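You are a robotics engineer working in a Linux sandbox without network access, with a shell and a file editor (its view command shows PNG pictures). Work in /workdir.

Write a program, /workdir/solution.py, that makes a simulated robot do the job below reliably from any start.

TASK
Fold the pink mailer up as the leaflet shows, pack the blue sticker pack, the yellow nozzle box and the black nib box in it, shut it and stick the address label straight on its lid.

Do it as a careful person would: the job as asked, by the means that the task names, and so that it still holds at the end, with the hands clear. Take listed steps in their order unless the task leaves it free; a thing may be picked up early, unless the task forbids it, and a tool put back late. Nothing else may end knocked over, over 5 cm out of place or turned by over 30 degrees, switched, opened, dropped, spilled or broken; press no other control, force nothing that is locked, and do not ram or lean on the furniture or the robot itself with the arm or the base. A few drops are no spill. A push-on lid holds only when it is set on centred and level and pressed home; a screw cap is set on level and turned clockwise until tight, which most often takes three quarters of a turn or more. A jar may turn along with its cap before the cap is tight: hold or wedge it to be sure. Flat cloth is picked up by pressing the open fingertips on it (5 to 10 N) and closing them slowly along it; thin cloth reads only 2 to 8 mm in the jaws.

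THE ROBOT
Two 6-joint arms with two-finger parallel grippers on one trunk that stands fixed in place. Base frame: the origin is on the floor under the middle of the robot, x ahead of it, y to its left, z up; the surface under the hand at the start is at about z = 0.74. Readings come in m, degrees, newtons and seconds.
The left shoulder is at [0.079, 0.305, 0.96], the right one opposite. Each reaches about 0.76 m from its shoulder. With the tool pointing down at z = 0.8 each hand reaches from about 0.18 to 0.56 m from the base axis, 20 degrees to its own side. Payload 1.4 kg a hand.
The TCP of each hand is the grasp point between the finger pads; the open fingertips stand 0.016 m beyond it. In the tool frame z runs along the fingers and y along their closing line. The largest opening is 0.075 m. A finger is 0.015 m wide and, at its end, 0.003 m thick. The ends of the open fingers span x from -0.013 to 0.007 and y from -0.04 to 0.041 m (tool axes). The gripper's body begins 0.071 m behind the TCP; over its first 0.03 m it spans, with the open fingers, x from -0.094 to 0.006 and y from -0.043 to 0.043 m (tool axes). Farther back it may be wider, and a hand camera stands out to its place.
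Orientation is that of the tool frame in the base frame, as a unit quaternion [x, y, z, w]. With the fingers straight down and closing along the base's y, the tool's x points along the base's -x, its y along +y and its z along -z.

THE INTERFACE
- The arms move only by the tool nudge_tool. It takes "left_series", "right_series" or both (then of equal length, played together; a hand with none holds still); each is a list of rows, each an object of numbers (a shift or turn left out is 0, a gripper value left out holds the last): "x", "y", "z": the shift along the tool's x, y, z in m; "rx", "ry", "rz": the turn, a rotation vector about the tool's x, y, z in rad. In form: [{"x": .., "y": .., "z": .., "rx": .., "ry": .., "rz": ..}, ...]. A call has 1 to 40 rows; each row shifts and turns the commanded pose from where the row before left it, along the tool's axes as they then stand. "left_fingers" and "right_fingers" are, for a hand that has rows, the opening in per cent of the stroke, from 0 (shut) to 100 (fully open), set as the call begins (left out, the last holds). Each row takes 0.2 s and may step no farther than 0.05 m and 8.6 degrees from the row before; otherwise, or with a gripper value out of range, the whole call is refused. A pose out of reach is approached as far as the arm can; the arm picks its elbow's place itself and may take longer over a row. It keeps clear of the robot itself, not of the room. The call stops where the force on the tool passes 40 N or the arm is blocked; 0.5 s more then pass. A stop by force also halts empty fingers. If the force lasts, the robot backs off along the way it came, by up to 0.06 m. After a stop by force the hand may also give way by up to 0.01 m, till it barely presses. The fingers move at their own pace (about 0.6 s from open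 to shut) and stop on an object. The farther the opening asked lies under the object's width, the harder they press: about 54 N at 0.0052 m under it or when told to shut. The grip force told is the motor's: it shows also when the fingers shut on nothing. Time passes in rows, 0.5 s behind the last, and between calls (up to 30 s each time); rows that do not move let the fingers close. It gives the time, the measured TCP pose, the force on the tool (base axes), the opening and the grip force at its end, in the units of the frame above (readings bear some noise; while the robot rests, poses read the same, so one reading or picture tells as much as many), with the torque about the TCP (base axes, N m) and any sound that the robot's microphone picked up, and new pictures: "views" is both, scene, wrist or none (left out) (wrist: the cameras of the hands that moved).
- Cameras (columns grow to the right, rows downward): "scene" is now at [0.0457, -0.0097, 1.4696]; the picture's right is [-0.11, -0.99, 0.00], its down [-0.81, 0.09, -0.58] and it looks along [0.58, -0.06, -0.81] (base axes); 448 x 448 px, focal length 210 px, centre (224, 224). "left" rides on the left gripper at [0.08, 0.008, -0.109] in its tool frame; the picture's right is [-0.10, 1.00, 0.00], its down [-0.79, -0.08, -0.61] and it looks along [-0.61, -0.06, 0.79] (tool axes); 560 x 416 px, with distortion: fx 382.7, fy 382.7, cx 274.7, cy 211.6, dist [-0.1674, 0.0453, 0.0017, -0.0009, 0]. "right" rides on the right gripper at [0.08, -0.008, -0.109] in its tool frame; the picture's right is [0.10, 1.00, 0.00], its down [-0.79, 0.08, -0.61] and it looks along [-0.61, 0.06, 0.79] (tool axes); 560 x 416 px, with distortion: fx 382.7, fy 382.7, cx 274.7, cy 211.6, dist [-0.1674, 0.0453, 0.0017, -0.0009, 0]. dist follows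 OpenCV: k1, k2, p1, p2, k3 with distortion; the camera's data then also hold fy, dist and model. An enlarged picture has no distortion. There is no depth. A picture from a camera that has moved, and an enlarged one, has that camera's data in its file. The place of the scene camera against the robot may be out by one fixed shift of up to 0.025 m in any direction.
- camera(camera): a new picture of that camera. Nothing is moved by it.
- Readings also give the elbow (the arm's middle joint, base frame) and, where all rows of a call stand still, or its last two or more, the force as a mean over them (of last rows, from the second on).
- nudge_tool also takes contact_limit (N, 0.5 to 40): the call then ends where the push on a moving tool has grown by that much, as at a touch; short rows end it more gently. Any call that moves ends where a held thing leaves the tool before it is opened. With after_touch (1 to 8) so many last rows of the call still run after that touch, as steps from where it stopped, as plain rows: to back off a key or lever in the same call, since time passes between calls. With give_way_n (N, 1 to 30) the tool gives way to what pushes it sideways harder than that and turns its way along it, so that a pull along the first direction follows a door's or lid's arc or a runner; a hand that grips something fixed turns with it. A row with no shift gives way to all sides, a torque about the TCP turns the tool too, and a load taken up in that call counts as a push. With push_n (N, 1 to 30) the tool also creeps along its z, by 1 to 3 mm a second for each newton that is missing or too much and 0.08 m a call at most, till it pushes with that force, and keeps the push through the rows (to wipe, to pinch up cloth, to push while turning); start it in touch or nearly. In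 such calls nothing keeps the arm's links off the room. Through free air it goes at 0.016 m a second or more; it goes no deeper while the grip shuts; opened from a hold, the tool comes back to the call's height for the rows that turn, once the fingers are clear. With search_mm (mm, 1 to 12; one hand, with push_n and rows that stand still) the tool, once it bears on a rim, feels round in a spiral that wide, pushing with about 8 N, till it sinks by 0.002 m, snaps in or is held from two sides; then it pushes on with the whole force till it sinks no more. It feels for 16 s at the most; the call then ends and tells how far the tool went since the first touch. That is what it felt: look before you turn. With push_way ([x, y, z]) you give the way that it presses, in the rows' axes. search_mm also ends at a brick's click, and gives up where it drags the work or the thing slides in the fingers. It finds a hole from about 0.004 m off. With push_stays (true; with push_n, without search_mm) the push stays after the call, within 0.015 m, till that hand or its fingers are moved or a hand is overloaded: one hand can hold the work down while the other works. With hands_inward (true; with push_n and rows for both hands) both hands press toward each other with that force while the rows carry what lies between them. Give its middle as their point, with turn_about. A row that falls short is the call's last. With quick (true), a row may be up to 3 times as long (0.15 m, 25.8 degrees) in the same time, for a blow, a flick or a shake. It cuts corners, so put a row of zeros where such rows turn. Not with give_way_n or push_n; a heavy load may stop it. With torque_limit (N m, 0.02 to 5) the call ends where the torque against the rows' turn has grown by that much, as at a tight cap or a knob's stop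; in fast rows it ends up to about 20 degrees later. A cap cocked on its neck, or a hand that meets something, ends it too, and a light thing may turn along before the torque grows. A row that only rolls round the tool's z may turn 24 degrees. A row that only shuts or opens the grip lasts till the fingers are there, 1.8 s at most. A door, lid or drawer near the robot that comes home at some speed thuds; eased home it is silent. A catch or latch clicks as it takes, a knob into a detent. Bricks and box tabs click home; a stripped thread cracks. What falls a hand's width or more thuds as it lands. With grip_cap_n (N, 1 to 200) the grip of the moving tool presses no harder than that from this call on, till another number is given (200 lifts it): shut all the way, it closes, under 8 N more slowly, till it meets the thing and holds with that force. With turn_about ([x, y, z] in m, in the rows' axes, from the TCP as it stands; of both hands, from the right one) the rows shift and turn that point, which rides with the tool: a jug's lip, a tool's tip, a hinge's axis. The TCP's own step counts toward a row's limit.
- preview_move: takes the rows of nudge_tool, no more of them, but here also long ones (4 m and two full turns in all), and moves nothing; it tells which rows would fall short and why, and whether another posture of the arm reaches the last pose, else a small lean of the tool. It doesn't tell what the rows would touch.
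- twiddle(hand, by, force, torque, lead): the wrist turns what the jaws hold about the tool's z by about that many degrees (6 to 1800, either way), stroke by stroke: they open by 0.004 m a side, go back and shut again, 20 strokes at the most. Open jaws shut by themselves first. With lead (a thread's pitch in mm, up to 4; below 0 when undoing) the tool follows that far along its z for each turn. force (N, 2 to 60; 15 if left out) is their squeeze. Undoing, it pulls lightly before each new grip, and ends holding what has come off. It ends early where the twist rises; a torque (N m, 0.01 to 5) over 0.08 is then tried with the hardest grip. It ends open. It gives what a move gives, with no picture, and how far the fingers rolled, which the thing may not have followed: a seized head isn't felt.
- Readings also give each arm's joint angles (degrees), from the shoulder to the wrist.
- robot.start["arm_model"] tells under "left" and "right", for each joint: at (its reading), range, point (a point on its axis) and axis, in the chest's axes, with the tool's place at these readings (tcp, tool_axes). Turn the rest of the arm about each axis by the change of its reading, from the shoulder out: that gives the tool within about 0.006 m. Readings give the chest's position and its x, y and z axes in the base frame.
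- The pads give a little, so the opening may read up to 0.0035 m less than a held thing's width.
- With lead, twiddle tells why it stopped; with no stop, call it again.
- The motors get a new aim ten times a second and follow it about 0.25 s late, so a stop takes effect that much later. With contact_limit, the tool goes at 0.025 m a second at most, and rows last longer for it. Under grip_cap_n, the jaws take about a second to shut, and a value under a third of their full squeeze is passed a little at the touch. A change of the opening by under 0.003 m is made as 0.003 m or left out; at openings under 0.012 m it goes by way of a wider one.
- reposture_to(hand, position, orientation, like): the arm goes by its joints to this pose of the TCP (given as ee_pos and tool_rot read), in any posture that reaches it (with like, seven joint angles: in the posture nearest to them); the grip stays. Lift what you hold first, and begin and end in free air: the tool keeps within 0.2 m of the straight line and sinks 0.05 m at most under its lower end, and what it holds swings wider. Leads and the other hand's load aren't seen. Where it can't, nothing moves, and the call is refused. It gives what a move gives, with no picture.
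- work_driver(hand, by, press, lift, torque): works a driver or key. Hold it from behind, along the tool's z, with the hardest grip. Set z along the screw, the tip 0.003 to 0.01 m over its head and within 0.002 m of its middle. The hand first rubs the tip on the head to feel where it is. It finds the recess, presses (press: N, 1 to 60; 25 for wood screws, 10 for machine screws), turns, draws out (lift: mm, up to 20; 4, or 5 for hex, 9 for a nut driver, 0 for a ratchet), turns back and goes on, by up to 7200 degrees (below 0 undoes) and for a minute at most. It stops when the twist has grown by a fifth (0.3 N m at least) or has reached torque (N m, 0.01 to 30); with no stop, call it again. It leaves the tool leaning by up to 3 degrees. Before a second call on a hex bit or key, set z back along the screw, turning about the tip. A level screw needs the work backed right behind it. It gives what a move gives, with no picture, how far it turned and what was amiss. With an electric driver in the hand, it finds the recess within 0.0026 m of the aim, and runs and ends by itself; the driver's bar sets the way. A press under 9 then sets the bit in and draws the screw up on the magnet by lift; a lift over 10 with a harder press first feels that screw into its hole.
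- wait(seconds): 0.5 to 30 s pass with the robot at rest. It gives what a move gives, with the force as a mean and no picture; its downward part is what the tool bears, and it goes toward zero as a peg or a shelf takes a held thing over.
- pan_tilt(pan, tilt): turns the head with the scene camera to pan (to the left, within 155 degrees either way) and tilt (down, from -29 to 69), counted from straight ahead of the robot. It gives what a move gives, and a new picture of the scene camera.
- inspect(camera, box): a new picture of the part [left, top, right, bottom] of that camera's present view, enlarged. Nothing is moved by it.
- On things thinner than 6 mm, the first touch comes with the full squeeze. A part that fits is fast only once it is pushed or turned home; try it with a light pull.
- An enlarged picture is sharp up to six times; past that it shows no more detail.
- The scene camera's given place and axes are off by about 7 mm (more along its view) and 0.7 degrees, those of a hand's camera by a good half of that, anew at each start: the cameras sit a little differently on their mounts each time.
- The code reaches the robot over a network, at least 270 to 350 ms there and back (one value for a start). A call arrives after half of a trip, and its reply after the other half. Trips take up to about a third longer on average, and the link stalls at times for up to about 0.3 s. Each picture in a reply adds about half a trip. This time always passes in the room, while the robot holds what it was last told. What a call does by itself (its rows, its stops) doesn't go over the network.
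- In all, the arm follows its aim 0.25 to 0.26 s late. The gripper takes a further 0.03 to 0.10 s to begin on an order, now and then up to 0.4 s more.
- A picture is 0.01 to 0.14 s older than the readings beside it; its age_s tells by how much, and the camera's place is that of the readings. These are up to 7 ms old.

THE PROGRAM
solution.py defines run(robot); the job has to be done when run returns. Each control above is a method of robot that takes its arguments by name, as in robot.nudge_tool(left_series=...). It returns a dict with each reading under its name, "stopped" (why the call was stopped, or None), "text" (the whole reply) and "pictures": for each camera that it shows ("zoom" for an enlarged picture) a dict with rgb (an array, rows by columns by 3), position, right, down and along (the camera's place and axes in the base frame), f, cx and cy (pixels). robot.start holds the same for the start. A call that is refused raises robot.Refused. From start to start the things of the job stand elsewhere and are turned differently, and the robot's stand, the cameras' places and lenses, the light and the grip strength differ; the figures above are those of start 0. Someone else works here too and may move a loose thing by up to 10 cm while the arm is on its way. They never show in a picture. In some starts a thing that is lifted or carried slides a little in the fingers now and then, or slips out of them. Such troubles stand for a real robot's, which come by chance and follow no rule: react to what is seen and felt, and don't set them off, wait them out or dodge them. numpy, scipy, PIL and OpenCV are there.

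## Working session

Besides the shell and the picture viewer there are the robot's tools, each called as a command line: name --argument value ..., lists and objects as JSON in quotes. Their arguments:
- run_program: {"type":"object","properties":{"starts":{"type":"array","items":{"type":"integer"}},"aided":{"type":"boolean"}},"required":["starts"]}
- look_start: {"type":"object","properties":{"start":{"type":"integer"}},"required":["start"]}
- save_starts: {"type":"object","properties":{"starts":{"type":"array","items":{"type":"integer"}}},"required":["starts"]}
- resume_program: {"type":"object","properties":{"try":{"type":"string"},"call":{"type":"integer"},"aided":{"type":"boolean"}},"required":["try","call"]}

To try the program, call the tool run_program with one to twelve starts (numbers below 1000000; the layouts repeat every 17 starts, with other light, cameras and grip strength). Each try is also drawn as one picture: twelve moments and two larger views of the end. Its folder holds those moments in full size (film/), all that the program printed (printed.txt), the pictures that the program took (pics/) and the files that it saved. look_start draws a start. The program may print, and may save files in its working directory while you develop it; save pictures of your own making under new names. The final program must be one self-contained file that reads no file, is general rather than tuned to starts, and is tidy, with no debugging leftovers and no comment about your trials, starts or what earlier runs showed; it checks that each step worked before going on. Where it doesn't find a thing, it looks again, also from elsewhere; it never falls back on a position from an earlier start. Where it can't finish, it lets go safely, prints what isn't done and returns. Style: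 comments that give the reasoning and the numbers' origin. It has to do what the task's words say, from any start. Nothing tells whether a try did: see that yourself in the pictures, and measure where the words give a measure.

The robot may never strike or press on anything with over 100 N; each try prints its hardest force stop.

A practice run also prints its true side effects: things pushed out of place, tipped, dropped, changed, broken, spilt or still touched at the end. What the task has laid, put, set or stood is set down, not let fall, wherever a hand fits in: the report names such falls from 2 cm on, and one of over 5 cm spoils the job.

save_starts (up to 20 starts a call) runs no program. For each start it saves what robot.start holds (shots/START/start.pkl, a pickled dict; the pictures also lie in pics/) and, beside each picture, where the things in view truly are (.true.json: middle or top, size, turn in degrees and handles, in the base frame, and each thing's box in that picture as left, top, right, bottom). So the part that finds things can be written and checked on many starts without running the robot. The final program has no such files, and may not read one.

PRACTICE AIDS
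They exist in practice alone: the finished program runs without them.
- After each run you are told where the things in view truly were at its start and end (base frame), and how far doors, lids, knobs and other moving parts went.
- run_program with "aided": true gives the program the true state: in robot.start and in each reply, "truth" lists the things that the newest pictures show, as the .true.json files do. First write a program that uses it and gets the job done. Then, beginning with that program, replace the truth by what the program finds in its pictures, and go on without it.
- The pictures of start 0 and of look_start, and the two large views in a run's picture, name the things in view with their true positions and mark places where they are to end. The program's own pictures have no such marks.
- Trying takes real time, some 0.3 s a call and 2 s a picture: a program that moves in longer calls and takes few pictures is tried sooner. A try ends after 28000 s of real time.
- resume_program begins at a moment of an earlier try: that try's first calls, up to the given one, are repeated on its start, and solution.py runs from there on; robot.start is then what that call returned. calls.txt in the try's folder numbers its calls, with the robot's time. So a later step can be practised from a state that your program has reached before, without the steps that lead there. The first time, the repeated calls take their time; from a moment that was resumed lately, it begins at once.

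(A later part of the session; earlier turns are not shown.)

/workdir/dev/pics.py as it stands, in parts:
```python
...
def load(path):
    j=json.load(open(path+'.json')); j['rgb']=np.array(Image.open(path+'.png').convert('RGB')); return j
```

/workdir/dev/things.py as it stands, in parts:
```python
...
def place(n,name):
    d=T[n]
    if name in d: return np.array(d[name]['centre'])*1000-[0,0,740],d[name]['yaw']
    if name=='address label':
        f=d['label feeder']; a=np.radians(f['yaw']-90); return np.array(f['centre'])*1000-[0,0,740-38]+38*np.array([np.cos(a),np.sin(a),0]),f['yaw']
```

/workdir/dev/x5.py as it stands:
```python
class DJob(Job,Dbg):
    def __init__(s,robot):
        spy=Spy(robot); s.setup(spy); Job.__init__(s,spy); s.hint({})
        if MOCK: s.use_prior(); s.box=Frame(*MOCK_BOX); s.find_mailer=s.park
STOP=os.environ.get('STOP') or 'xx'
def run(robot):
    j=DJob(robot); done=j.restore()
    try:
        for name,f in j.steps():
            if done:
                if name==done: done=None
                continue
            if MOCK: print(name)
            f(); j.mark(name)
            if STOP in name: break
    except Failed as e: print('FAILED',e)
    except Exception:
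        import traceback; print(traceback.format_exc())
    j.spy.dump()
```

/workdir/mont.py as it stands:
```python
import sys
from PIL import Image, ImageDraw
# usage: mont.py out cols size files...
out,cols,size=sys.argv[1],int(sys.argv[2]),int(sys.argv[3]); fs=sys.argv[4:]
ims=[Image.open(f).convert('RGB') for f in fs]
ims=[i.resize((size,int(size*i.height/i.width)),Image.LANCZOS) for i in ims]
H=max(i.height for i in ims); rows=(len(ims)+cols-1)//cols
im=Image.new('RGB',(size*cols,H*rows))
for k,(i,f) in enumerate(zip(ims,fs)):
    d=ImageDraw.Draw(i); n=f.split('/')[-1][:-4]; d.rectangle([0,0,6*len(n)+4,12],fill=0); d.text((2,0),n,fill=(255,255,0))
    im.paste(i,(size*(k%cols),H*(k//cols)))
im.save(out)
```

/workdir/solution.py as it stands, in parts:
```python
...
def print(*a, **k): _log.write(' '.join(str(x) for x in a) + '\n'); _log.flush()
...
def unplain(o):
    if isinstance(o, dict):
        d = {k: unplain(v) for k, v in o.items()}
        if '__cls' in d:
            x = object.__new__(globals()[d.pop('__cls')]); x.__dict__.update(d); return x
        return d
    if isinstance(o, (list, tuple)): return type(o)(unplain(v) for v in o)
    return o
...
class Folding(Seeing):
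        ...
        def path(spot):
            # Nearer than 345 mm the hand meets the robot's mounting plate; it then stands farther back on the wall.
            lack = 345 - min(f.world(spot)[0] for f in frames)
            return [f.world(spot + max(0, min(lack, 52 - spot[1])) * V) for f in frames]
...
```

```bash
cd /workdir && cat src/g_pack.py; ls runs/079_start280/pics | tail -40; cat dev/stn2.py
```

```text
# Where each thing is to lie across the box. They end 8 mm apart, which leaves room
# for a fingertip, and clear of where the lid's wings come down.
BERTHS = {"blue sticker pack": -52, "yellow nozzle box": 6, "black nib box": 58}
LEAN = 24                               # leaning less, the hand's body meets the upright lid; more, the front wall


def way_up(thing):
    """Close to the robot the way up from a thing slants forward, past the robot's mounting plate."""
    return Z + np.clip((330 - thing.origin[0]) / 250, 0, 0.4) * U


class Packing(Folding):
    """Putting the goods into the open mailer."""

    def grasp_for(self, thing, base, width):
        """A pose that takes a thing across its width, or None if it is out of reach."""
        arm = self.rig.arm[RIGHT]
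        # The hand leans along the thing: away from the mailer, or away from the robot where that is close.
        away = -V if thing.origin[0] > 280 else U
        for roll in (0, 5, -5):
            for camera in sorted((thing.rot[:, 1], -thing.rot[:, 1]), key=lambda way: -way @ away):
                height = base + 5 + abs(sin(roll)) * width / 2
                pose = Pose(thing.origin + 16 * camera + height * Z, turn(camera, roll) @ tool(camera, (camera, LEAN)))
                # The hand's own camera may yet move the aim by some 12 mm, toward the robot's body too.
                way = [pose.moved(75 * way_up(thing)), pose.moved(28 * Z), pose.moved(-3 * Z), pose.moved(-12 * U)]
                # With the elbow bent by less than 35 degrees the forearm swings for seconds after a move.
                solved = (arm.solve(p, arm.home, 3) for p in way)
                easy = all(miss < 1 and joints[2] > np.radians(35) for joints, miss in solved)
                if easy and self.rig.reaches(RIGHT, way):
                    return pose
        return None

    def slide_thing(self, thing, base, size):
        """Slide a thing under both fingertips to where it can be taken: toward the shoulder, or away if too close."""
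        arm = self.rig.arm[RIGHT]
        way = thing.rot[:, 0] * np.sign(thing.rot[:, 0] @ (arm.points[0] - thing.origin))
        way, rot, gap = (way, tool(way, (way, 38)), 36) if thing.origin[0] > 330 else (U, tool(-U, (U, 20)), 24)
        length = 42 + next((d for d in range(5, 85, 10)
                            if self.grasp_for(Frame(*(thing.origin + d * way)[:2], thing.yaw), base, size[1])), 85)
        top = Pose(thing.origin + (base + size[2]) * Z, rot, ZERO, TIP - 6 * np.sign(rot[2, 0]) * U)
        self.rig.move(RIGHT, [top.moved(70 * way_up(thing)), top.moved(15 * Z)], gap=gap)
        self.rig.move(RIGHT, top.moved(force=-6 * Z), 5, hold=2)
        self.st('on top', RIGHT) #dbg
        top = top.moved((arm.here(top.point).place - top.place)[2] * Z)
        self.rig.move(RIGHT, [top.moved(d * way, 2 * way - 5 * Z) for d in (0, length)], 10)
        self.st('drawn', RIGHT) #dbg
        # It may have pushed a neighbour along. Going 30 mm back makes room for a finger between them.
        self.rig.move(RIGHT, [top.moved(d * way, -2 * way - 5 * Z) for d in (length, length - 30)], 10)
        self.st('back', RIGHT) #dbg
        end = arm.here(top.point)
        self.rig.move(RIGHT, [end.moved(force=-3 * Z), end, end.moved(50 * way_up(thing))], 15)
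        if MOCK: self.places[[k for k, f in self.places.items() if f is thing][0]] = Frame(*(thing.origin + (length - 30) * way)[:2], thing.yaw) #dbg

    def take_up(self, name):
        """Close the right hand on a thing. Returns the hand's pose and its way up, or None if it holds nothing."""
        arm, size = self.rig.arm[RIGHT], GOODS[name]
        thing, base = self.find_thing(name)
        pose, up, wide = self.grasp_for(thing, base, size[1]), way_up(thing), min(OPEN, size[1] + 24)
        if pose is None:
            return self.slide_thing(thing, base, size)
        self.rig.move(RIGHT, pose.moved(75 * up), gap=wide)
        self.rig.move(RIGHT, pose.moved(60 * up), 10, hold=3, views="wrist")
        seen, score = self.spot(*self.hand_views(), name.split()[0], size, base, thing, 25) if not MOCK else (thing, 1)
        self.found(name, seen, score) #dbg
        # With glare on it, the black box scores 0.3 to 0.5, and the fit strays along it toward its darker end.
        if score < 0.2:
            return None
        shift = thing.local(seen.origin) * (1, score > 0.7, 0)
        swing = turn(Z, seen.yaw - thing.yaw)
        pose = Pose(thing.world(shift) + swing @ (pose.place - thing.origin), swing @ pose.rot)
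        # A finger that lands on top of something stays 16 mm too high.
        if self.rig.move(RIGHT, [pose.moved(28 * Z), pose], 12, hold=1) and arm.here().place[2] < pose.place[2] + 8:
            if abs(self.rig.grip(RIGHT, 0, hold=4, grip_cap_n=25) - size[1]) < 6 or MOCK:
                self.st('held', RIGHT) #dbg
                return pose, up
            self.rig.grip(RIGHT, wide, hold=2)
        self.st('missed', RIGHT) #dbg
        self.rig.move(RIGHT, [arm.aim.moved(25 * Z), arm.aim.moved(60 * up)], 25)
        return None

    def carry_in(self, name):
        arm, width, u, taken = self.rig.arm[RIGHT], GOODS[name][1], BERTHS[name], self.take_up(name)
        if taken is None:
            return

        def held():
            return arm.gap > width - 6 or MOCK
        # A thing that turns in the fingers hangs 55 mm under them, so they cross the 74 mm wall at 140 mm.
        pose, up = taken
        gate = self.at((235, -35, 140), tool(-V, (-V, LEAN)))
        self.rig.move(RIGHT, [pose.moved(25 * Z), pose.moved(70 * up), gate], 35, hold=1)
        self.glance()
        # The outer finger thickens upward: near a side wall the hand leans inward to clear the wall's top.
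        tilt, away = 10 * round(u / 55), 105 * Z
        place = self.at((u, -12, CARD + 5 + abs(sin(tilt)) * width / 2), tool(-V, (-V, LEAN), (-U, tilt)))
        if held():
            self.hop({RIGHT: place.moved(100 * Z)}, 140, hold=1)
            self.st('over', RIGHT) #dbg
        if held():
            self.rig.move(RIGHT, [place.moved(15 * Z), place.moved(-1 * Z)], 12, hold=1, contact_limit=18)
            self.st('down', RIGHT) #dbg
        if held() and arm.here().place[2] > place.place[2] + 22:
            # Something is in the way. Rather than let the thing fall, take it back to where it lay.
            self.hop({RIGHT: gate}, 140)
            self.rig.move(RIGHT, pose.moved(70 * up), 35)
            self.rig.move(RIGHT, [pose.moved(25 * Z), pose], 12, contact_limit=18)
            away = 60 * up
        self.rig.grip(RIGHT, width + 6, hold=2)
        self.rig.move(RIGHT, [arm.aim.moved(25 * Z), arm.aim.moved(away)], 25)
        if MOCK: self.mock_in.add(name) #dbg

    def inside(self, name):
        """Whether a thing lies on the mailer's floor, by the last look at the mailer."""
        if MOCK: return name in self.mock_in #dbg
        thing, score = find_block(self.view, name.split()[0], GOODS[name], CARD, self.box.origin - (30, 85, 0),
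                                  self.box.origin + (30, 85, 0), self.box.yaw + np.arange(-90, 90, 6), 2.0)
        self.found(name, thing, score) #dbg
        # Print on the other things scores up to 0.3.
        return score > 0.42 or (abs(self.box.local(self.places[name].origin)) < (100, 64, 1)).all()

    def pack(self):
        for name in GOODS:
            self.achieve(f"the {name} is not packed", lambda: self.inside(name), lambda: self.carry_in(name), tries=8)
314_zoom.json
314_zoom.png
315_zoom.json
315_zoom.png
318_right.json
318_right.png
320_zoom.json
320_zoom.png
321_zoom.json
321_zoom.png
322_zoom.json
322_zoom.png
325_right.json
325_right.png
327_zoom.json
327_zoom.png
328_zoom.json
328_zoom.png
329_zoom.json
329_zoom.png
332_right.json
332_right.png
334_zoom.json
334_zoom.png
335_zoom.json
335_zoom.png
336_zoom.json
336_zoom.png
340_right.json
340_right.png
342_zoom.json
342_zoom.png
343_zoom.json
343_zoom.png
344_zoom.json
344_zoom.png
347_right.json
347_right.png
349_zoom.json
349_zoom.png
import os,sys,pickle
os.environ['MOCK']='0'; sys.path.insert(0,'/workdir'); sys.path.insert(0,'/workdir/dev')
import solution as S, numpy as np, time
best=S.unplain(pickle.load(open('/workdir/dev/stn.pkl','rb')))
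for k in sorted(best):
    n,d=best[k]; P=d['places']; t=time.process_time(); R=S.Room(d['scene'],d['box'],P['address label'],[P[g] for g in S.GOODS]); f=R.best_place(d['table'][0][0])
    print(k,n,f.origin[:2],f.yaw,'cost',round(R.cost(f)-36.6,1),'lack',R.hands_lack(f),'drift',R.hands_lack(S.Frame(f.origin[0]+10,f.origin[1]+2,f.yaw-2)),round(time.process_time()-t,1))
```

```bash
cd /workdir && grep -n "black\|found\|moved" runs/079_start280/log.txt | head -40; ls runs/079_start280/pics | head -70 | grep png | tr '\n' ' '; grep -n "def find_block" -A62 src/c_eyes.py; grep -n "def find_table" -A25 src/c_eyes.py
```

```text
12:    seen [387. -73.] y-9.2 moved [-9. 21.] share 0.88
15:    seen [372. -82.] y-3.7 moved [-0.  6.] share 0.89
22:    seen [374. -82.] y-3.7 moved [-0.  2.] share 0.87 front:12
31:    seen [374. -82.] y-3.7 moved [ 0. -0.] share 0.84 front:81
38:    seen [380. -84.] y-3.7 moved [1. 5.] share 0.82 front earL:95
45:    seen [383. -82.] y-3.4 moved [-2.  4.] share 0.82 front earR:95
51:    seen [371. -83.] y-1.3 moved [1. 5.] share 0.85
63:    seen [372. -83.] y-1.4 moved [-0.  0.] share 0.83 back earL:98
76:    seen [372. -83.] y-1.3 moved [-0.  0.] share 0.80 back earR:92
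88:    seen [372. -83.] y-1.3 moved [0. 0.] share 0.73 outerL:44 innerL:19
100:    seen [372. -83.] y-1.3 moved [0. 0.] share 0.73 outerR:36 innerR:28
145:    seen [412. -24.] y0.7 moved [11. 12.] share 0.57
155:    seen [412. -24.] y0.7 moved [0. 0.] share 0.58
165:    seen [412. -24.] y0.6 moved [-0.  0.] share 0.59
171:    seen [412. -24.] y0.6 moved [ 0. -0.] share 0.60
176:    seen [412. -24.] y0.7 moved [-0. -0.] share 0.57
181:    seen [412. -24.] y0.6 moved [0. 0.] share 0.57
186:    seen [412. -24.] y0.6 moved [0. 0.] share 0.60
191:    seen [412. -24.] y0.6 moved [-0. -0.] share 0.61
196:    seen [412. -24.] y0.7 moved [0. 0.] share 0.58
201:    seen [412. -24.] y0.7 moved [-0. -0.] share 0.59
206:    seen [412. -24.] y0.6 moved [0. 0.] share 0.55
208:FAILED the black nib box is not packed
000_left.png 000_right.png 000_scene.png 003_scene.png 004_left.png 004_right.png 005_left.png 005_right.png 007_left.png 007_right.png 008_left.png 008_right.png 010_left.png 010_right.png 011_left.png 011_right.png 014_scene.png 015_zoom.png 016_zoom.png 018_zoom.png 019_zoom.png 020_zoom.png 021_zoom.png 022_zoom.png 023_zoom.png 024_zoom.png 035_zoom.png 044_zoom.png 056_zoom.png 074_zoom.png 088_zoom.png 101_zoom.png 110_zoom.png 130_zoom.png 150_zoom.png 377:def find_block(view, colour, size, base, low, high, yaws, scale, avoid=()):
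378-    """A block of a colour and size (length, width, height) that stands at height `base`
379-    between `low` and `high`, but not in the circles (middle, radius) to `avoid`.
380-
381-    Returns its frame, with V along its length, and by how much it stands out: 1 at best.
382-    """
383-    length, width, height = size
384-    reach, image = int((np.hypot(length, width) / 2 + 8) / scale), likeness(view, colour)
385-    corner, extent = low[:2] - reach * scale, (high - low)[:2].clip(0) + (2 * reach + 0.5) * scale
386-    # Closing wipes out the print. Its side faces show in one plan or the other, but not in both.
387-    top, foot = (cv2.morphologyEx(view.plan(image, z, corner, extent, scale),
388-                                  cv2.MORPH_CLOSE, np.ones((int(13 / scale) | 1,) * 2)) for z in (base + height, base))
389-    x, y = scale * np.mgrid[-reach:reach + 1, -reach:reach + 1].astype(np.float32)
390-    best = (None, -np.inf)
391-    for yaw in yaws:
392-        beyond = np.maximum(abs(x * cos(yaw) + y * sin(yaw)) - length / 2, abs(y * cos(yaw) - x * sin(yaw)) - width / 2)
393-        inside, outline = ((0.5 + (margin - beyond) / scale).clip(0, 1).astype(np.float32) for margin in (0, 8))
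394-        rim = outline - inside
395-        score = (cv2.matchTemplate(top, inside / inside.sum(), cv2.TM_CCORR)
396-                 - cv2.matchTemplate(np.minimum(top, foot), rim / rim.sum(), cv2.TM_CCORR))
397-        for place, radius in avoid:
398-            row, column = ((place[:2] - corner) / scale - reach).astype(int).tolist()
399-            cv2.circle(score, (column, row), int(radius / scale), -1, -1)
400-        peak, (column, row) = cv2.minMaxLoc(score)[1::2]
401-        if peak > best[1]:
402-            best = Frame(*(corner + scale * vec(row + reach, column + reach)), yaw), peak
403-    return best
404-
405-
406-def find_table(view):
407-    """The near right and the far left corner of the table top."""
408-    scale, corner, size = 4, vec(140, -900), vec(1000, 1800)
409-    pink = cv2.blur(view.plan(view.pink, 0, corner, size, scale), (3, 3))
410-    bare = cv2.morphologyEx((pink < 0.8 * GREEN).astype(np.uint8), cv2.MORPH_OPEN, np.ones((7, 7)))
411-    low, high = (scale * vec(*(np.median(mask.argmax(axis)[mask.sum(axis) > 60]) for axis in (0, 1)))
412-                 for mask in (bare, bare[::-1, ::-1]))
413-    return corner + low, corner + size - high
414-
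415-
416-class Room:
417-    """How much room the blank and the hands have between the other things on the table."""
418-
419-    SCALE, CORNER = 4, vec(560, -500)   # the grid of the plan behind the blank
420-    OUTLINE = np.array([point for _, point, _, _ in EDGES][::4])
421-    TIPS = vec([-268, 0, 0], [268, 0, 0])
422-    # How far the fingers stand out, 75 mm over the table, as they lift the sides and the back ears.
423-    HANDS = np.array([(s * u, v, 0) for s in NAME
424-                      for u, v in ((290, -10), (295, 40), (295, 90), (215, 130), (215, 180))])
425-
426-    def __init__(self, view, box, label, goods):
427-        self.label, self.goods = label, goods
428-        # The leaflet's stand is whatever lies behind the blank and is not table.
429-        plan = view.plan(view.pink, 0, self.CORNER, (320, 1000), self.SCALE)
430-        stand = (cv2.blur(plan, (3, 3)) > GREEN).astype(np.uint8)
431-        for _, _, _, outline in PANELS.values():
432-            cells = (box.world(outline)[:, 1::-1] - self.CORNER[::-1]) / self.SCALE
433-            cv2.fillConvexPoly(stand, np.rint(cells).astype(int), 0)
434-        free = 1 - cv2.morphologyEx(stand, cv2.MORPH_OPEN, np.ones((9, 25)))
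435-        self.to_stand = self.SCALE * cv2.distanceTransform(free, cv2.DIST_L2, 3)
436-
437-    @staticmethod
438-    def gap(points, frame, middle, half):
439-        """The least distance of some points from a rectangle; below zero inside it."""
406:def find_table(view):
407-    """The near right and the far left corner of the table top."""
408-    scale, corner, size = 4, vec(140, -900), vec(1000, 1800)
409-    pink = cv2.blur(view.plan(view.pink, 0, corner, size, scale), (3, 3))
410-    bare = cv2.morphologyEx((pink < 0.8 * GREEN).astype(np.uint8), cv2.MORPH_OPEN, np.ones((7, 7)))
411-    low, high = (scale * vec(*(np.median(mask.argmax(axis)[mask.sum(axis) > 60]) for axis in (0, 1)))
412-                 for mask in (bare, bare[::-1, ::-1]))
413-    return corner + low, corner + size - high
414-
415-
416-class Room:
417-    """How much room the blank and the hands have between the other things on the table."""
418-
419-    SCALE, CORNER = 4, vec(560, -500)   # the grid of the plan behind the blank
420-    OUTLINE = np.array([point for _, point, _, _ in EDGES][::4])
421-    TIPS = vec([-268, 0, 0], [268, 0, 0])
422-    # How far the fingers stand out, 75 mm over the table, as they lift the sides and the back ears.
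423-    HANDS = np.array([(s * u, v, 0) for s in NAME
424-                      for u, v in ((290, -10), (295, 40), (295, 90), (215, 130), (215, 180))])
425-
426-    def __init__(self, view, box, label, goods):
427-        self.label, self.goods = label, goods
428-        # The leaflet's stand is whatever lies behind the blank and is not table.
429-        plan = view.plan(view.pink, 0, self.CORNER, (320, 1000), self.SCALE)
430-        stand = (cv2.blur(plan, (3, 3)) > GREEN).astype(np.uint8)
431-        for _, _, _, outline in PANELS.values():
```

```bash
cd /workdir && head -40 runs/079_start280/calls.txt | cut -c1-200; cat src/j_job.py; cat dev/replay.py
```

```text
1 0.9 s nudge_tool
2 3.0 s nudge_tool
3 4.4 s pan_tilt
4 8.3 s nudge_tool
5 10.9 s nudge_tool
6 13.7 s nudge_tool
7 16.6 s nudge_tool
8 19.6 s nudge_tool
9 21.7 s nudge_tool
10 25.7 s nudge_tool
11 26.0 s camera
12 31.0 s inspect
13 31.5 s inspect
14 32.1 s inspect
15 32.7 s inspect
16 33.2 s inspect
17 33.8 s inspect
18 34.3 s inspect
19 34.8 s inspect
20 35.3 s inspect
21 41.3 s nudge_tool
22 43.3 s nudge_tool
23 47.4 s nudge_tool
24 48.9 s nudge_tool
25 49.9 s nudge_tool
26 52.3 s nudge_tool
27 56.2 s nudge_tool
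28 56.5 s inspect
29 61.1 s nudge_tool
30 63.1 s nudge_tool
31 65.3 s nudge_tool
32 66.7 s nudge_tool
33 69.2 s nudge_tool
34 73.0 s nudge_tool
35 73.3 s inspect
36 78.3 s nudge_tool
37 80.9 s nudge_tool
38 88.0 s nudge_tool
39 93.2 s nudge_tool
40 95.5 s nudge_tool


class Job(Labelling):
    def __init__(self, robot):
        self.rig = Rig(robot)
        self.scene_error, self.angles, self.places, self.slips = np.zeros(6), {}, {}, 0

    def bend(self, crease, least, action, *others, tries=6):
        """Repeat `action` until a crease rests at `least` degrees or more."""
        name = crease if isinstance(crease, str) else f"{NAME[crease[1]]} {crease[0]}"
        self.achieve(f"the {name} panel is not folded", lambda: self.angles.get(crease, 0) >= least,
                     action, crease, *others, tries=tries)

    def lay_out(self):
        self.room = Room(self.scene, self.box, self.places["address label"], [self.places[name] for name in GOODS]) if not MOCK else None
        self.station = self.room.best_place(self.table[0][0]) if not MOCK else Frame(*MOCK_BOX)
        print('station', self.table, self.station.origin, self.station.yaw) #dbg
        self.slide_blank(self.station)
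        self.look()
        self.square_blank(self.station, 6)

    def make_room(self):
        """Folding the front ears can drag the blank by 15 mm: too much where the hands have little room."""
        if MOCK: return #dbg
        print('lack', self.room.hands_lack(self.box), self.room.hands_lack(self.station)) #dbg
        if (self.room.hands_lack(self.box) > self.room.hands_lack(self.station) + 7).any():
            self.square_blank(self.station, 5)

    def flat_step(self, crease, least, action, *others, tries=6):
        """As long as both sides lie flat, a blank that has strayed can be slid back first."""
        def attempt():
            if max(self.angles.get((name, s), 0) for name in ("outer", "inner") for s in NAME) < 10:
                self.square_blank(self.station, ASTRAY)
            return action()
        self.bend(crease, least, attempt, *others, tries=tries)

    def roll(self):
        self.roll_sides(self.near())
        self.look()

    def shut(self):
        self.bend("lid", 82, self.shut_lid, "tuck")

    def give_up(self):
        """Set down what is being carried, let go and clear the work."""
        arm = self.rig.arm[RIGHT]
        if arm.gap > 30 and self.rig.reply["right_gripper_force"] > 5:
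            self.rig.move(RIGHT, arm.here().moved((5 - arm.here().place[2]) * Z), 10, contact_limit=10)
        self.let_go()
        self.park()

    def steps(self):
        """The leaflet's steps, each as a name and what is to be done."""
        def sides(name, crease, least, action, *others):
            return [(name.format(NAME[s]), partial(self.flat_step, (crease, s), least, partial(action, s),
                                                   *[(other, s) for other in others])) for s in NAME]
        return [
            ("find the things", self.survey),
            ("lay the blank out", self.lay_out),
            ("fold the front wall",
             partial(self.flat_step, "front", 70, lambda: self.fold_front(self.near()), tries=12)),
            *sides("fold the {} front ear", "front ear", 78, self.fold_front_ear),
            ("make room for the hands", self.make_room),
            *sides("fold the {} back ear", "back ear", 78, self.crease_back_ear),
            *sides("raise the {} side", "outer", 22, self.raise_side, "inner"),
            ("lock the side walls", self.roll),
            ("pack the goods", self.pack),
            *[(f"fold the {NAME[s]} wing", partial(self.bend, ("wing", s), 80, partial(self.fold_wing, s)))
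              for s in (RIGHT, LEFT)],
            ("fold the tuck", partial(self.bend, "tuck", 35, lambda: self.fold_tuck(-self.near()))),
            ("shut the lid", self.shut),
            ("stick the label on", self.label_lid),
            ("see that the lid has stayed shut", self.shut),
        ]
# replay.py RUN [lastcall]: runs the dev build's vision on a recorded run (replies are the recorded ones)
import sys,os,pickle,glob,shutil,time
d=glob.glob('/workdir/runs/'+sys.argv[1]+'*')[0]; last=int(sys.argv[2]) if len(sys.argv)>2 else 1e9
w='/tmp/replay_'+os.path.basename(d); shutil.rmtree(w,ignore_errors=True); os.makedirs(w); os.chdir(w)
pics,start=pickle.load(open(d+'/keep.pkl','rb')); calls=pickle.load(open(d+'/calls.pkl','rb'))
class End(BaseException): pass
class R:
    class Refused(Exception): pass
    def __init__(s): s.start=start; s.i=0
    def __getattr__(s,name):
        def f(**k):
            if s.i>=len(calls) or calls[s.i]['n']>last: raise End('end')
            c=calls[s.i]
            if c['name']!=name: raise End(f'diverged at {c["n"]}: {name} for {c["name"]}')
            s.i+=1; return dict(c['r'],pictures={p['key']:p['pic'] for p in pics if p['n']==c['n']})
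        return f
src=''.join(open(f).read() for f in sorted(glob.glob('/workdir/src/[a-c]_*.py'))+['/workdir/dev/dbg.py']+sorted(glob.glob('/workdir/src/[d-w]_*.py'))+['/workdir/dev/x5.py'])
src=src.replace("'/workdir/state","'/tmp/state").replace('s.spy.dump()','pass').replace('j.spy.dump()','pass')
G={'__name__':'sol'}; exec(src,G)
try: G['run'](R())
except End as e: print(e)
print(w+'/log.txt')
```

```bash
cd /workdir && sed -n 1,12p runs/079_start280/log.txt | cut -c1-200; sed -n 140,170p runs/079_start280/log.txt | cut -c1-200; P=runs/079_start280/pics; python3 mont.py /tmp/m.png 3 448 $P/014_scene.png $P/020_zoom.png $P/021_zoom.png $P/022_zoom.png $P/023_zoom.png $P/024_zoom.png; grep -n "def likeness" -A22 src/c_eyes.py
```

```text
cal [0.1 1.4 2.3 2.  1.4 1.5 1.  1.2 1.3 2.8 0.3 1.5] 
  [ 1.   0.5 -0.4 -3.2  0.8 -2.4] [-3.8 -1.9  1.2] [-0.   0.2 -4.1] 
  [-0.9 -0.4  0.5 -0.5  1.1 -2.2] [2.7 1.4 1.5] [ 1.4 -1.6  1.8]
    [14] addr [484. 298.] 2 s0.85 
    [16] blue [ 486. -462.] 150 s0.94 
    [18] yell [ 443. -536.] 150 s0.85 
    [20] blac [ 442. -657.] -1 s0.58 
== find the things: call 20 t=26
station (array([ 272., -668.]), array([1080.,  592.])) [366. -82.   0.] 0
longer -1.9 0.8
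[28]look 
    seen [387. -73.] y-9.2 moved [-9. 21.] share 0.88
  !! 207 heard: click, click
[207]palm r(98,-47,73.6)F(1,-8,35)g12 l(-98,-36,78.8)F(-0,-1,16)g9 
[208]home r(102,-47,73.4)F(-6,-9,34)g13 l(-98,-36,78.8)F(-0,-1,16)g9 
[212]rolled l(-98,30,117.7)F(1,-1,-2)g36 r(105,14,105.0)F(-1,-0,-2)g36 
[218]look 
    seen [412. -24.] y0.7 moved [11. 12.] share 0.57
== lock the side walls: call 218 t=522
    [218] blue [ 382. -109.] -89 s0.00 
    [220] blue [ 486. -462.] 150 s0.94 
    [223] blue [ 484. -468.] 150 s0.80 
[225]held r(436,55,13.6)F(-1,-1,1)g52 
    glance [0.2 0.1] 0.0 0.58
[228]over r(-49,-11,113.6)F(-0,0,1)g52 
[229]down r(-52,-12,14.6)F(-1,0,7)g52 
[233]look 
    seen [412. -24.] y0.7 moved [0. 0.] share 0.58
    [233] blue [412.  23.] 1 s0.75 
    [233] yell [ 382. -109.] -89 s0.00 
    [235] yell [ 443. -536.] 150 s0.84 
    [238] yell [ 440. -542.] 150 s0.66 
[240]held r(510,9,14.2)F(-1,-0,1)g46 
    glance [-0.2  0.2] -0.1 0.61
[243]over r(5,-12,109.0)F(-0,0,1)g46 
[244]down r(5,-13,10.5)F(4,-4,8)g46 
[248]look 
    seen [412. -24.] y0.6 moved [-0.  0.] share 0.59
    [248] yell [412. -33.] 1 s0.94 
    [248] blac [404.  45.] 7 s0.29 
    [250] blac [ 442. -657.] -1 s0.58 
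    [253] blac [ 418. -679.] 7 s0.12 
[255]look 
358:def likeness(view, colour):
359-    """How well each pixel fits a colour, from 0 to 1. The ramps begin where board and table end."""
360-    def ramp(values, none, full):
361-        return ((values - none) / (full - none)).clip(0, 1)
362-    red, green, blue = view.hue
363-    if colour == "blue":
364-        return ramp(blue - np.maximum(red, green), 0.02, 0.12)
365-    if colour == "yellow":              # the board is orange: much like yellow, but redder
366-        return ramp(green - blue - 0.5 * (red - green - 0.1).clip(0), 0.11, 0.21)
367-    if colour == "white":               # bright even in its weakest channel; where that is saturated, pink is not real
368-        least = view.rgb.min(2)
369-        bright = np.log((least + 15) / (np.percentile(least, 98.5) + 15))
370-        return ramp(bright, -1, -0.1) * (1 - 0.7 * ramp(view.pink, 0.05, 0.15) * (least < 240))
371-    # Gloss can make black as bright as the table, but never as green.
372-    bright = np.log(view.light / np.median(view.light))
373-    grey = ramp(red - blue, 0.2, 0.1) * ramp(blue - red, 0.16, 0.08) * ramp(view.pink, 0.14, 0.07)
374-    return grey * (ramp(view.pink, -0.06, -0.02) * ramp(bright, 0.5, 0.1) + ramp(bright, -0.1, -0.7)) / 2
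375-
376-
377-def find_block(view, colour, size, base, low, high, yaws, scale, avoid=()):
378-    """A block of a colour and size (length, width, height) that stands at height `base`
379-    between `low` and `high`, but not in the circles (middle, radius) to `avoid`.
380-
```

View /tmp/m.png

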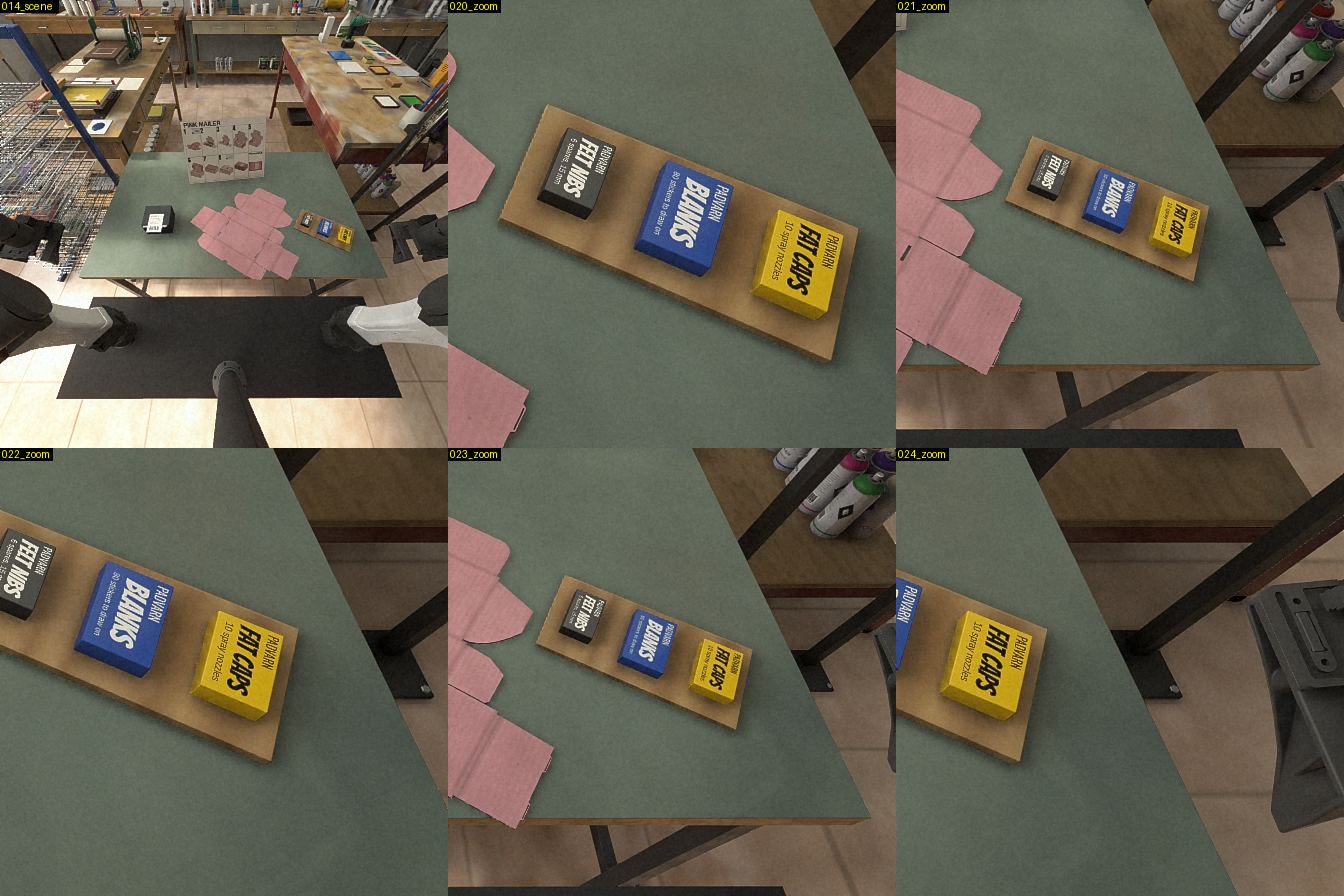

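```bash
cd /workdir && cat > dev/edge.py <<'E'
import os,sys,pickle
os.environ['MOCK']='0'; sys.path.insert(0,'/workdir'); sys.path.insert(0,'/workdir/dev')
import solution as S, numpy as np, time, things
best=S.unplain(pickle.load(open('/workdir/dev/stn.pkl','rb')))
for k in sorted(best):
    n,d=best[k]; T=d['table']
    out=[]
    for g in list(S.GOODS)+['address label']:
        c,y=things.place(k,g); out.append(f'{g[:4]} ({c[0]:.0f},{c[1]:.0f}) m{min(c[0]-T[0][0],c[1]-T[0][1],T[1][1]-c[1]):.0f}')
    print(k,T[0],T[1],*out)
E
python3 dev/edge.py; grep -n "blac" runs/07[0-9]*/log.txt | awk '{print $1,$2,$3,$4,$5,$6,$7,$8}' | grep -v "s0\.[01]" | head -60; grep -n "def achieve" -A22 src/*.py
```

```text
0 [ 212. -660.] [1008.  592.] blue (459,-447) m213 yell (436,-529) m131 blac (482,-366) m270 addr (432,340) m220
1 [ 180. -556.] [964. 708.] blue (301,-329) m121 yell (380,-361) m195 blac (222,-297) m42 addr (408,443) m228
2 [ 184. -700.] [964. 552.] blue (437,-473) m227 yell (436,-388) m252 blac (438,-558) m142 addr (311,296) m127
4 [ 308. -588.] [1112.  660.] blue (513,-386) m202 yell (489,-305) m181 blac (537,-468) m120 addr (535,368) m227
5 [ 212. -704.] [1024.  552.] blue (557,-517) m187 yell (635,-552) m152 blac (479,-483) m221 addr (353,298) m141
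6 [ 180. -748.] [948. 496.] blue (400,-515) m220 yell (316,-528) m136 blac (485,-503) m245 addr (352,213) m172
8 [ 272. -664.] [1072.  588.] blue (483,-454) m210 yell (441,-528) m136 blac (525,-380) m253 addr (472,309) m200
9 [ 196. -636.] [996. 616.] blue (521,-464) m172 yell (605,-480) m156 blac (438,-447) m189 addr (372,330) m176
10 [ 220. -596.] [1028.  664.] blue (405,-391) m185 yell (336,-441) m116 blac (474,-342) m254 addr (456,353) m236
11 [ 216. -552.] [1028.  708.] blue (361,-365) m145 yell (341,-282) m125 blac (381,-447) m105 addr (469,410) m253
12 [ 216. -608.] [1028.  652.] blue (416,-396) m200 yell (423,-312) m207 blac (408,-481) m127 addr (473,385) m257
14 [ 264. -604.] [1052.  640.] blue (549,-402) m202 yell (473,-364) m209 blac (624,-441) m163 addr (474,411) m210
15 [ 216. -688.] [1004.  548.] blue (455,-504) m184 yell (520,-449) m239 blac (390,-559) m129 addr (374,286) m158
16 [ 210. -752.] [1000.  496.] blue (521,-556) m196 yell (572,-488) m264 blac (470,-624) m128 addr (437,241) m227
runs/070_start201/log.txt:7: [18] blac [ 623. -440.] 63 s0.78
runs/070_start209/log.txt:7: [18] blac [ 483. -485.] 66 s0.95
runs/070_start209/log.txt:187: [274] blac [411. 62.] 2 s0.31 err
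runs/070_start209/log.txt:188: [276] blac [ 468. -471.] 53 s0.83
runs/070_start209/log.txt:189: [279] blac [ 457. -482.] 55 s0.48
runs/070_start209/log.txt:196: [293] blac [410. 105.] -9 s0.26 err
runs/070_start209/log.txt:206: [303] blac [364. 245.] 123 s0.46 err
runs/070_start209/log.txt:213: [312] blac [410. 111.] 9 s0.27 err
runs/070_start209/log.txt:214: [314] blac [362. 244.] 103 s0.49 err
runs/070_start209/log.txt:221: [325] blac [410. 105.] -3 s0.27 err
runs/070_start209/log.txt:222: [327] blac [362. 244.] 103 s0.49 err
runs/070_start209/log.txt:231: [338] blac [410. 105.] -3 s0.27 err
runs/070_start209/log.txt:232: [340] blac [362. 244.] 103 s0.49 err
runs/070_start209/log.txt:240: [351] blac [410. 105.] -3 s0.27 err
runs/070_start209/log.txt:241: [353] blac [361. 244.] 103 s0.49 err
runs/070_start209/log.txt:250: [364] blac [410. 111.] 9 s0.28 err
runs/070_start209/log.txt:251:FAILED the black nib box is not packed
runs/071_start218/log.txt:9: [21] blac [ 620. -447.] 62 s0.80
runs/071_start218/log.txt:154: [216] blac [412. 50.] -18 s0.28 err
runs/071_start218/log.txt:155: [218] blac [ 620. -447.] 62 s0.80
runs/071_start218/log.txt:161: [226] blac [412. 49.] -18 s0.28 err
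runs/071_start218/log.txt:162: [228] blac [ 584. -433.] 61 s0.90
runs/071_start218/log.txt:163: [231] blac [ 578. -444.] 61 s0.58
runs/071_start218/log.txt:170: [241] blac [412. -58.] 0 s0.46 err
runs/071_start226/log.txt:8: [20] blac [ 483. -485.] 66 s0.71
runs/071_start226/log.txt:181: [261] blac [437. 53.] -90 s0.23 
runs/071_start226/log.txt:182: [263] blac [ 464. -476.] 67 s0.59
runs/071_start226/log.txt:183: [266] blac [ 456. -486.] 66 s0.55
runs/071_start226/log.txt:190: [276] blac [415. -62.] 1 s0.74 err
runs/073_start249/log.txt:7: [20] blac [ 386. -444.] 14 s0.86
runs/073_start249/log.txt:150: [213] blac [402. 57.] -91 s0.33 
runs/073_start249/log.txt:151: [215] blac [ 386. -444.] 14 s0.88
runs/073_start249/log.txt:152: [218] blac [ 376. -452.] 14 s0.91
runs/073_start249/log.txt:159: [228] blac [424. -56.] -1 s0.67 
runs/073_start254/log.txt:7: [20] blac [ 449. -628.] 142 s0.78
runs/074_start253/log.txt:7: [20] blac [ 395. -554.] 131 s0.90
runs/074_start253/log.txt:156: [225] blac [412. 64.] -1 s0.23 
runs/074_start253/log.txt:157: [227] blac [ 395. -554.] 131 s0.90
runs/074_start253/log.txt:158: [230] blac [ 392. -556.] 131 s0.88
runs/074_start253/log.txt:165: [240] blac [418. -51.] -1 s0.68 
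runs/074_start257/log.txt:7: [20] blac [ 430. -556.] 1 s0.74
runs/074_start257/log.txt:163: [245] blac [393. 44.] 86 s0.27 
runs/074_start257/log.txt:164: [247] blac [ 431. -556.] 2 s0.76
runs/074_start257/log.txt:165: [250] blac [ 429. -564.] 1 s0.67
runs/074_start257/log.txt:172: [260] blac [419. -68.] 1 s0.70 
runs/076_start246/log.txt:8: [20] blac [ 529. -388.] 150 s0.76
runs/076_start250/log.txt:8: [20] blac [ 414. -483.] 175 s0.79
runs/077_start255/log.txt:7: [20] blac [ 472. -370.] 164 s0.57
runs/077_start255/log.txt:151: [217] blac [420. 52.] -13 s0.26 
runs/077_start255/log.txt:152: [219] blac [ 472. -370.] 164 s0.57
runs/077_start255/log.txt:153: [222] blac [ 466. -370.] 164 s0.63
runs/077_start255/log.txt:160: [232] blac [416. -64.] -0 s0.80 
runs/077_start271/log.txt:7: [20] blac [ 454. -624.] 142 s0.82
runs/077_start271/log.txt:180: [269] blac [418. 50.] -18 s0.24 
runs/077_start271/log.txt:181: [271] blac [ 454. -624.] 142 s0.82
runs/077_start271/log.txt:182: [274] blac [ 450. -632.] 142 s0.70
runs/077_start271/log.txt:189: [284] blac [424. -60.] 0 s0.78 
runs/078_start261/log.txt:7: [20] blac [ 474. -505.] 99 s0.93
runs/078_start263/log.txt:7: [20] blac [ 526. -390.] 150 s0.68
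runs/078_start263/log.txt:189: [300] blac [449. 58.] -91 s0.23 
src/f_fold.py:16:    def achieve(self, trouble, done, action, *creases, tries=6):
src/f_fold.py-17-        """Repeat `action` until a look at the mailer and its `creases` shows that it is `done`.
src/f_fold.py-18-
src/f_fold.py-19-        An action returns False if it has felt that the creases are as they were.
src/f_fold.py-20-        """
src/f_fold.py-21-        while not done():
src/f_fold.py-22-            if tries == 0:
src/f_fold.py-23-                raise Failed(trouble)
src/f_fold.py-24-            tries -= 1
src/f_fold.py-25-            self.look(*(() if action() is False else creases))
src/f_fold.py-26-
src/f_fold.py-27-    def near(self):
src/f_fold.py-28-        """The hand on whose side the mailer stands."""
src/f_fold.py-29-        return RIGHT if self.box.origin[1] < 25 else LEFT
src/f_fold.py-30-
src/f_fold.py-31-    def lift_edge(self, side, edge, inward, length, rot, top=60):
src/f_fold.py-32-        """Raise a flat flap by friction: a fingertip is pushed against its edge and led along its arc."""
src/f_fold.py-33-        arm, edge, point = self.rig.arm[side], vec(*edge, 0), finger(rot, -inward, WIDE)
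src/f_fold.py-34-
src/f_fold.py-35-        def at(place, force=ZERO):
src/f_fold.py-36-            return self.at(place, rot, force, point)
src/f_fold.py-37-
src/f_fold.py-38-        def arc(angle):
```

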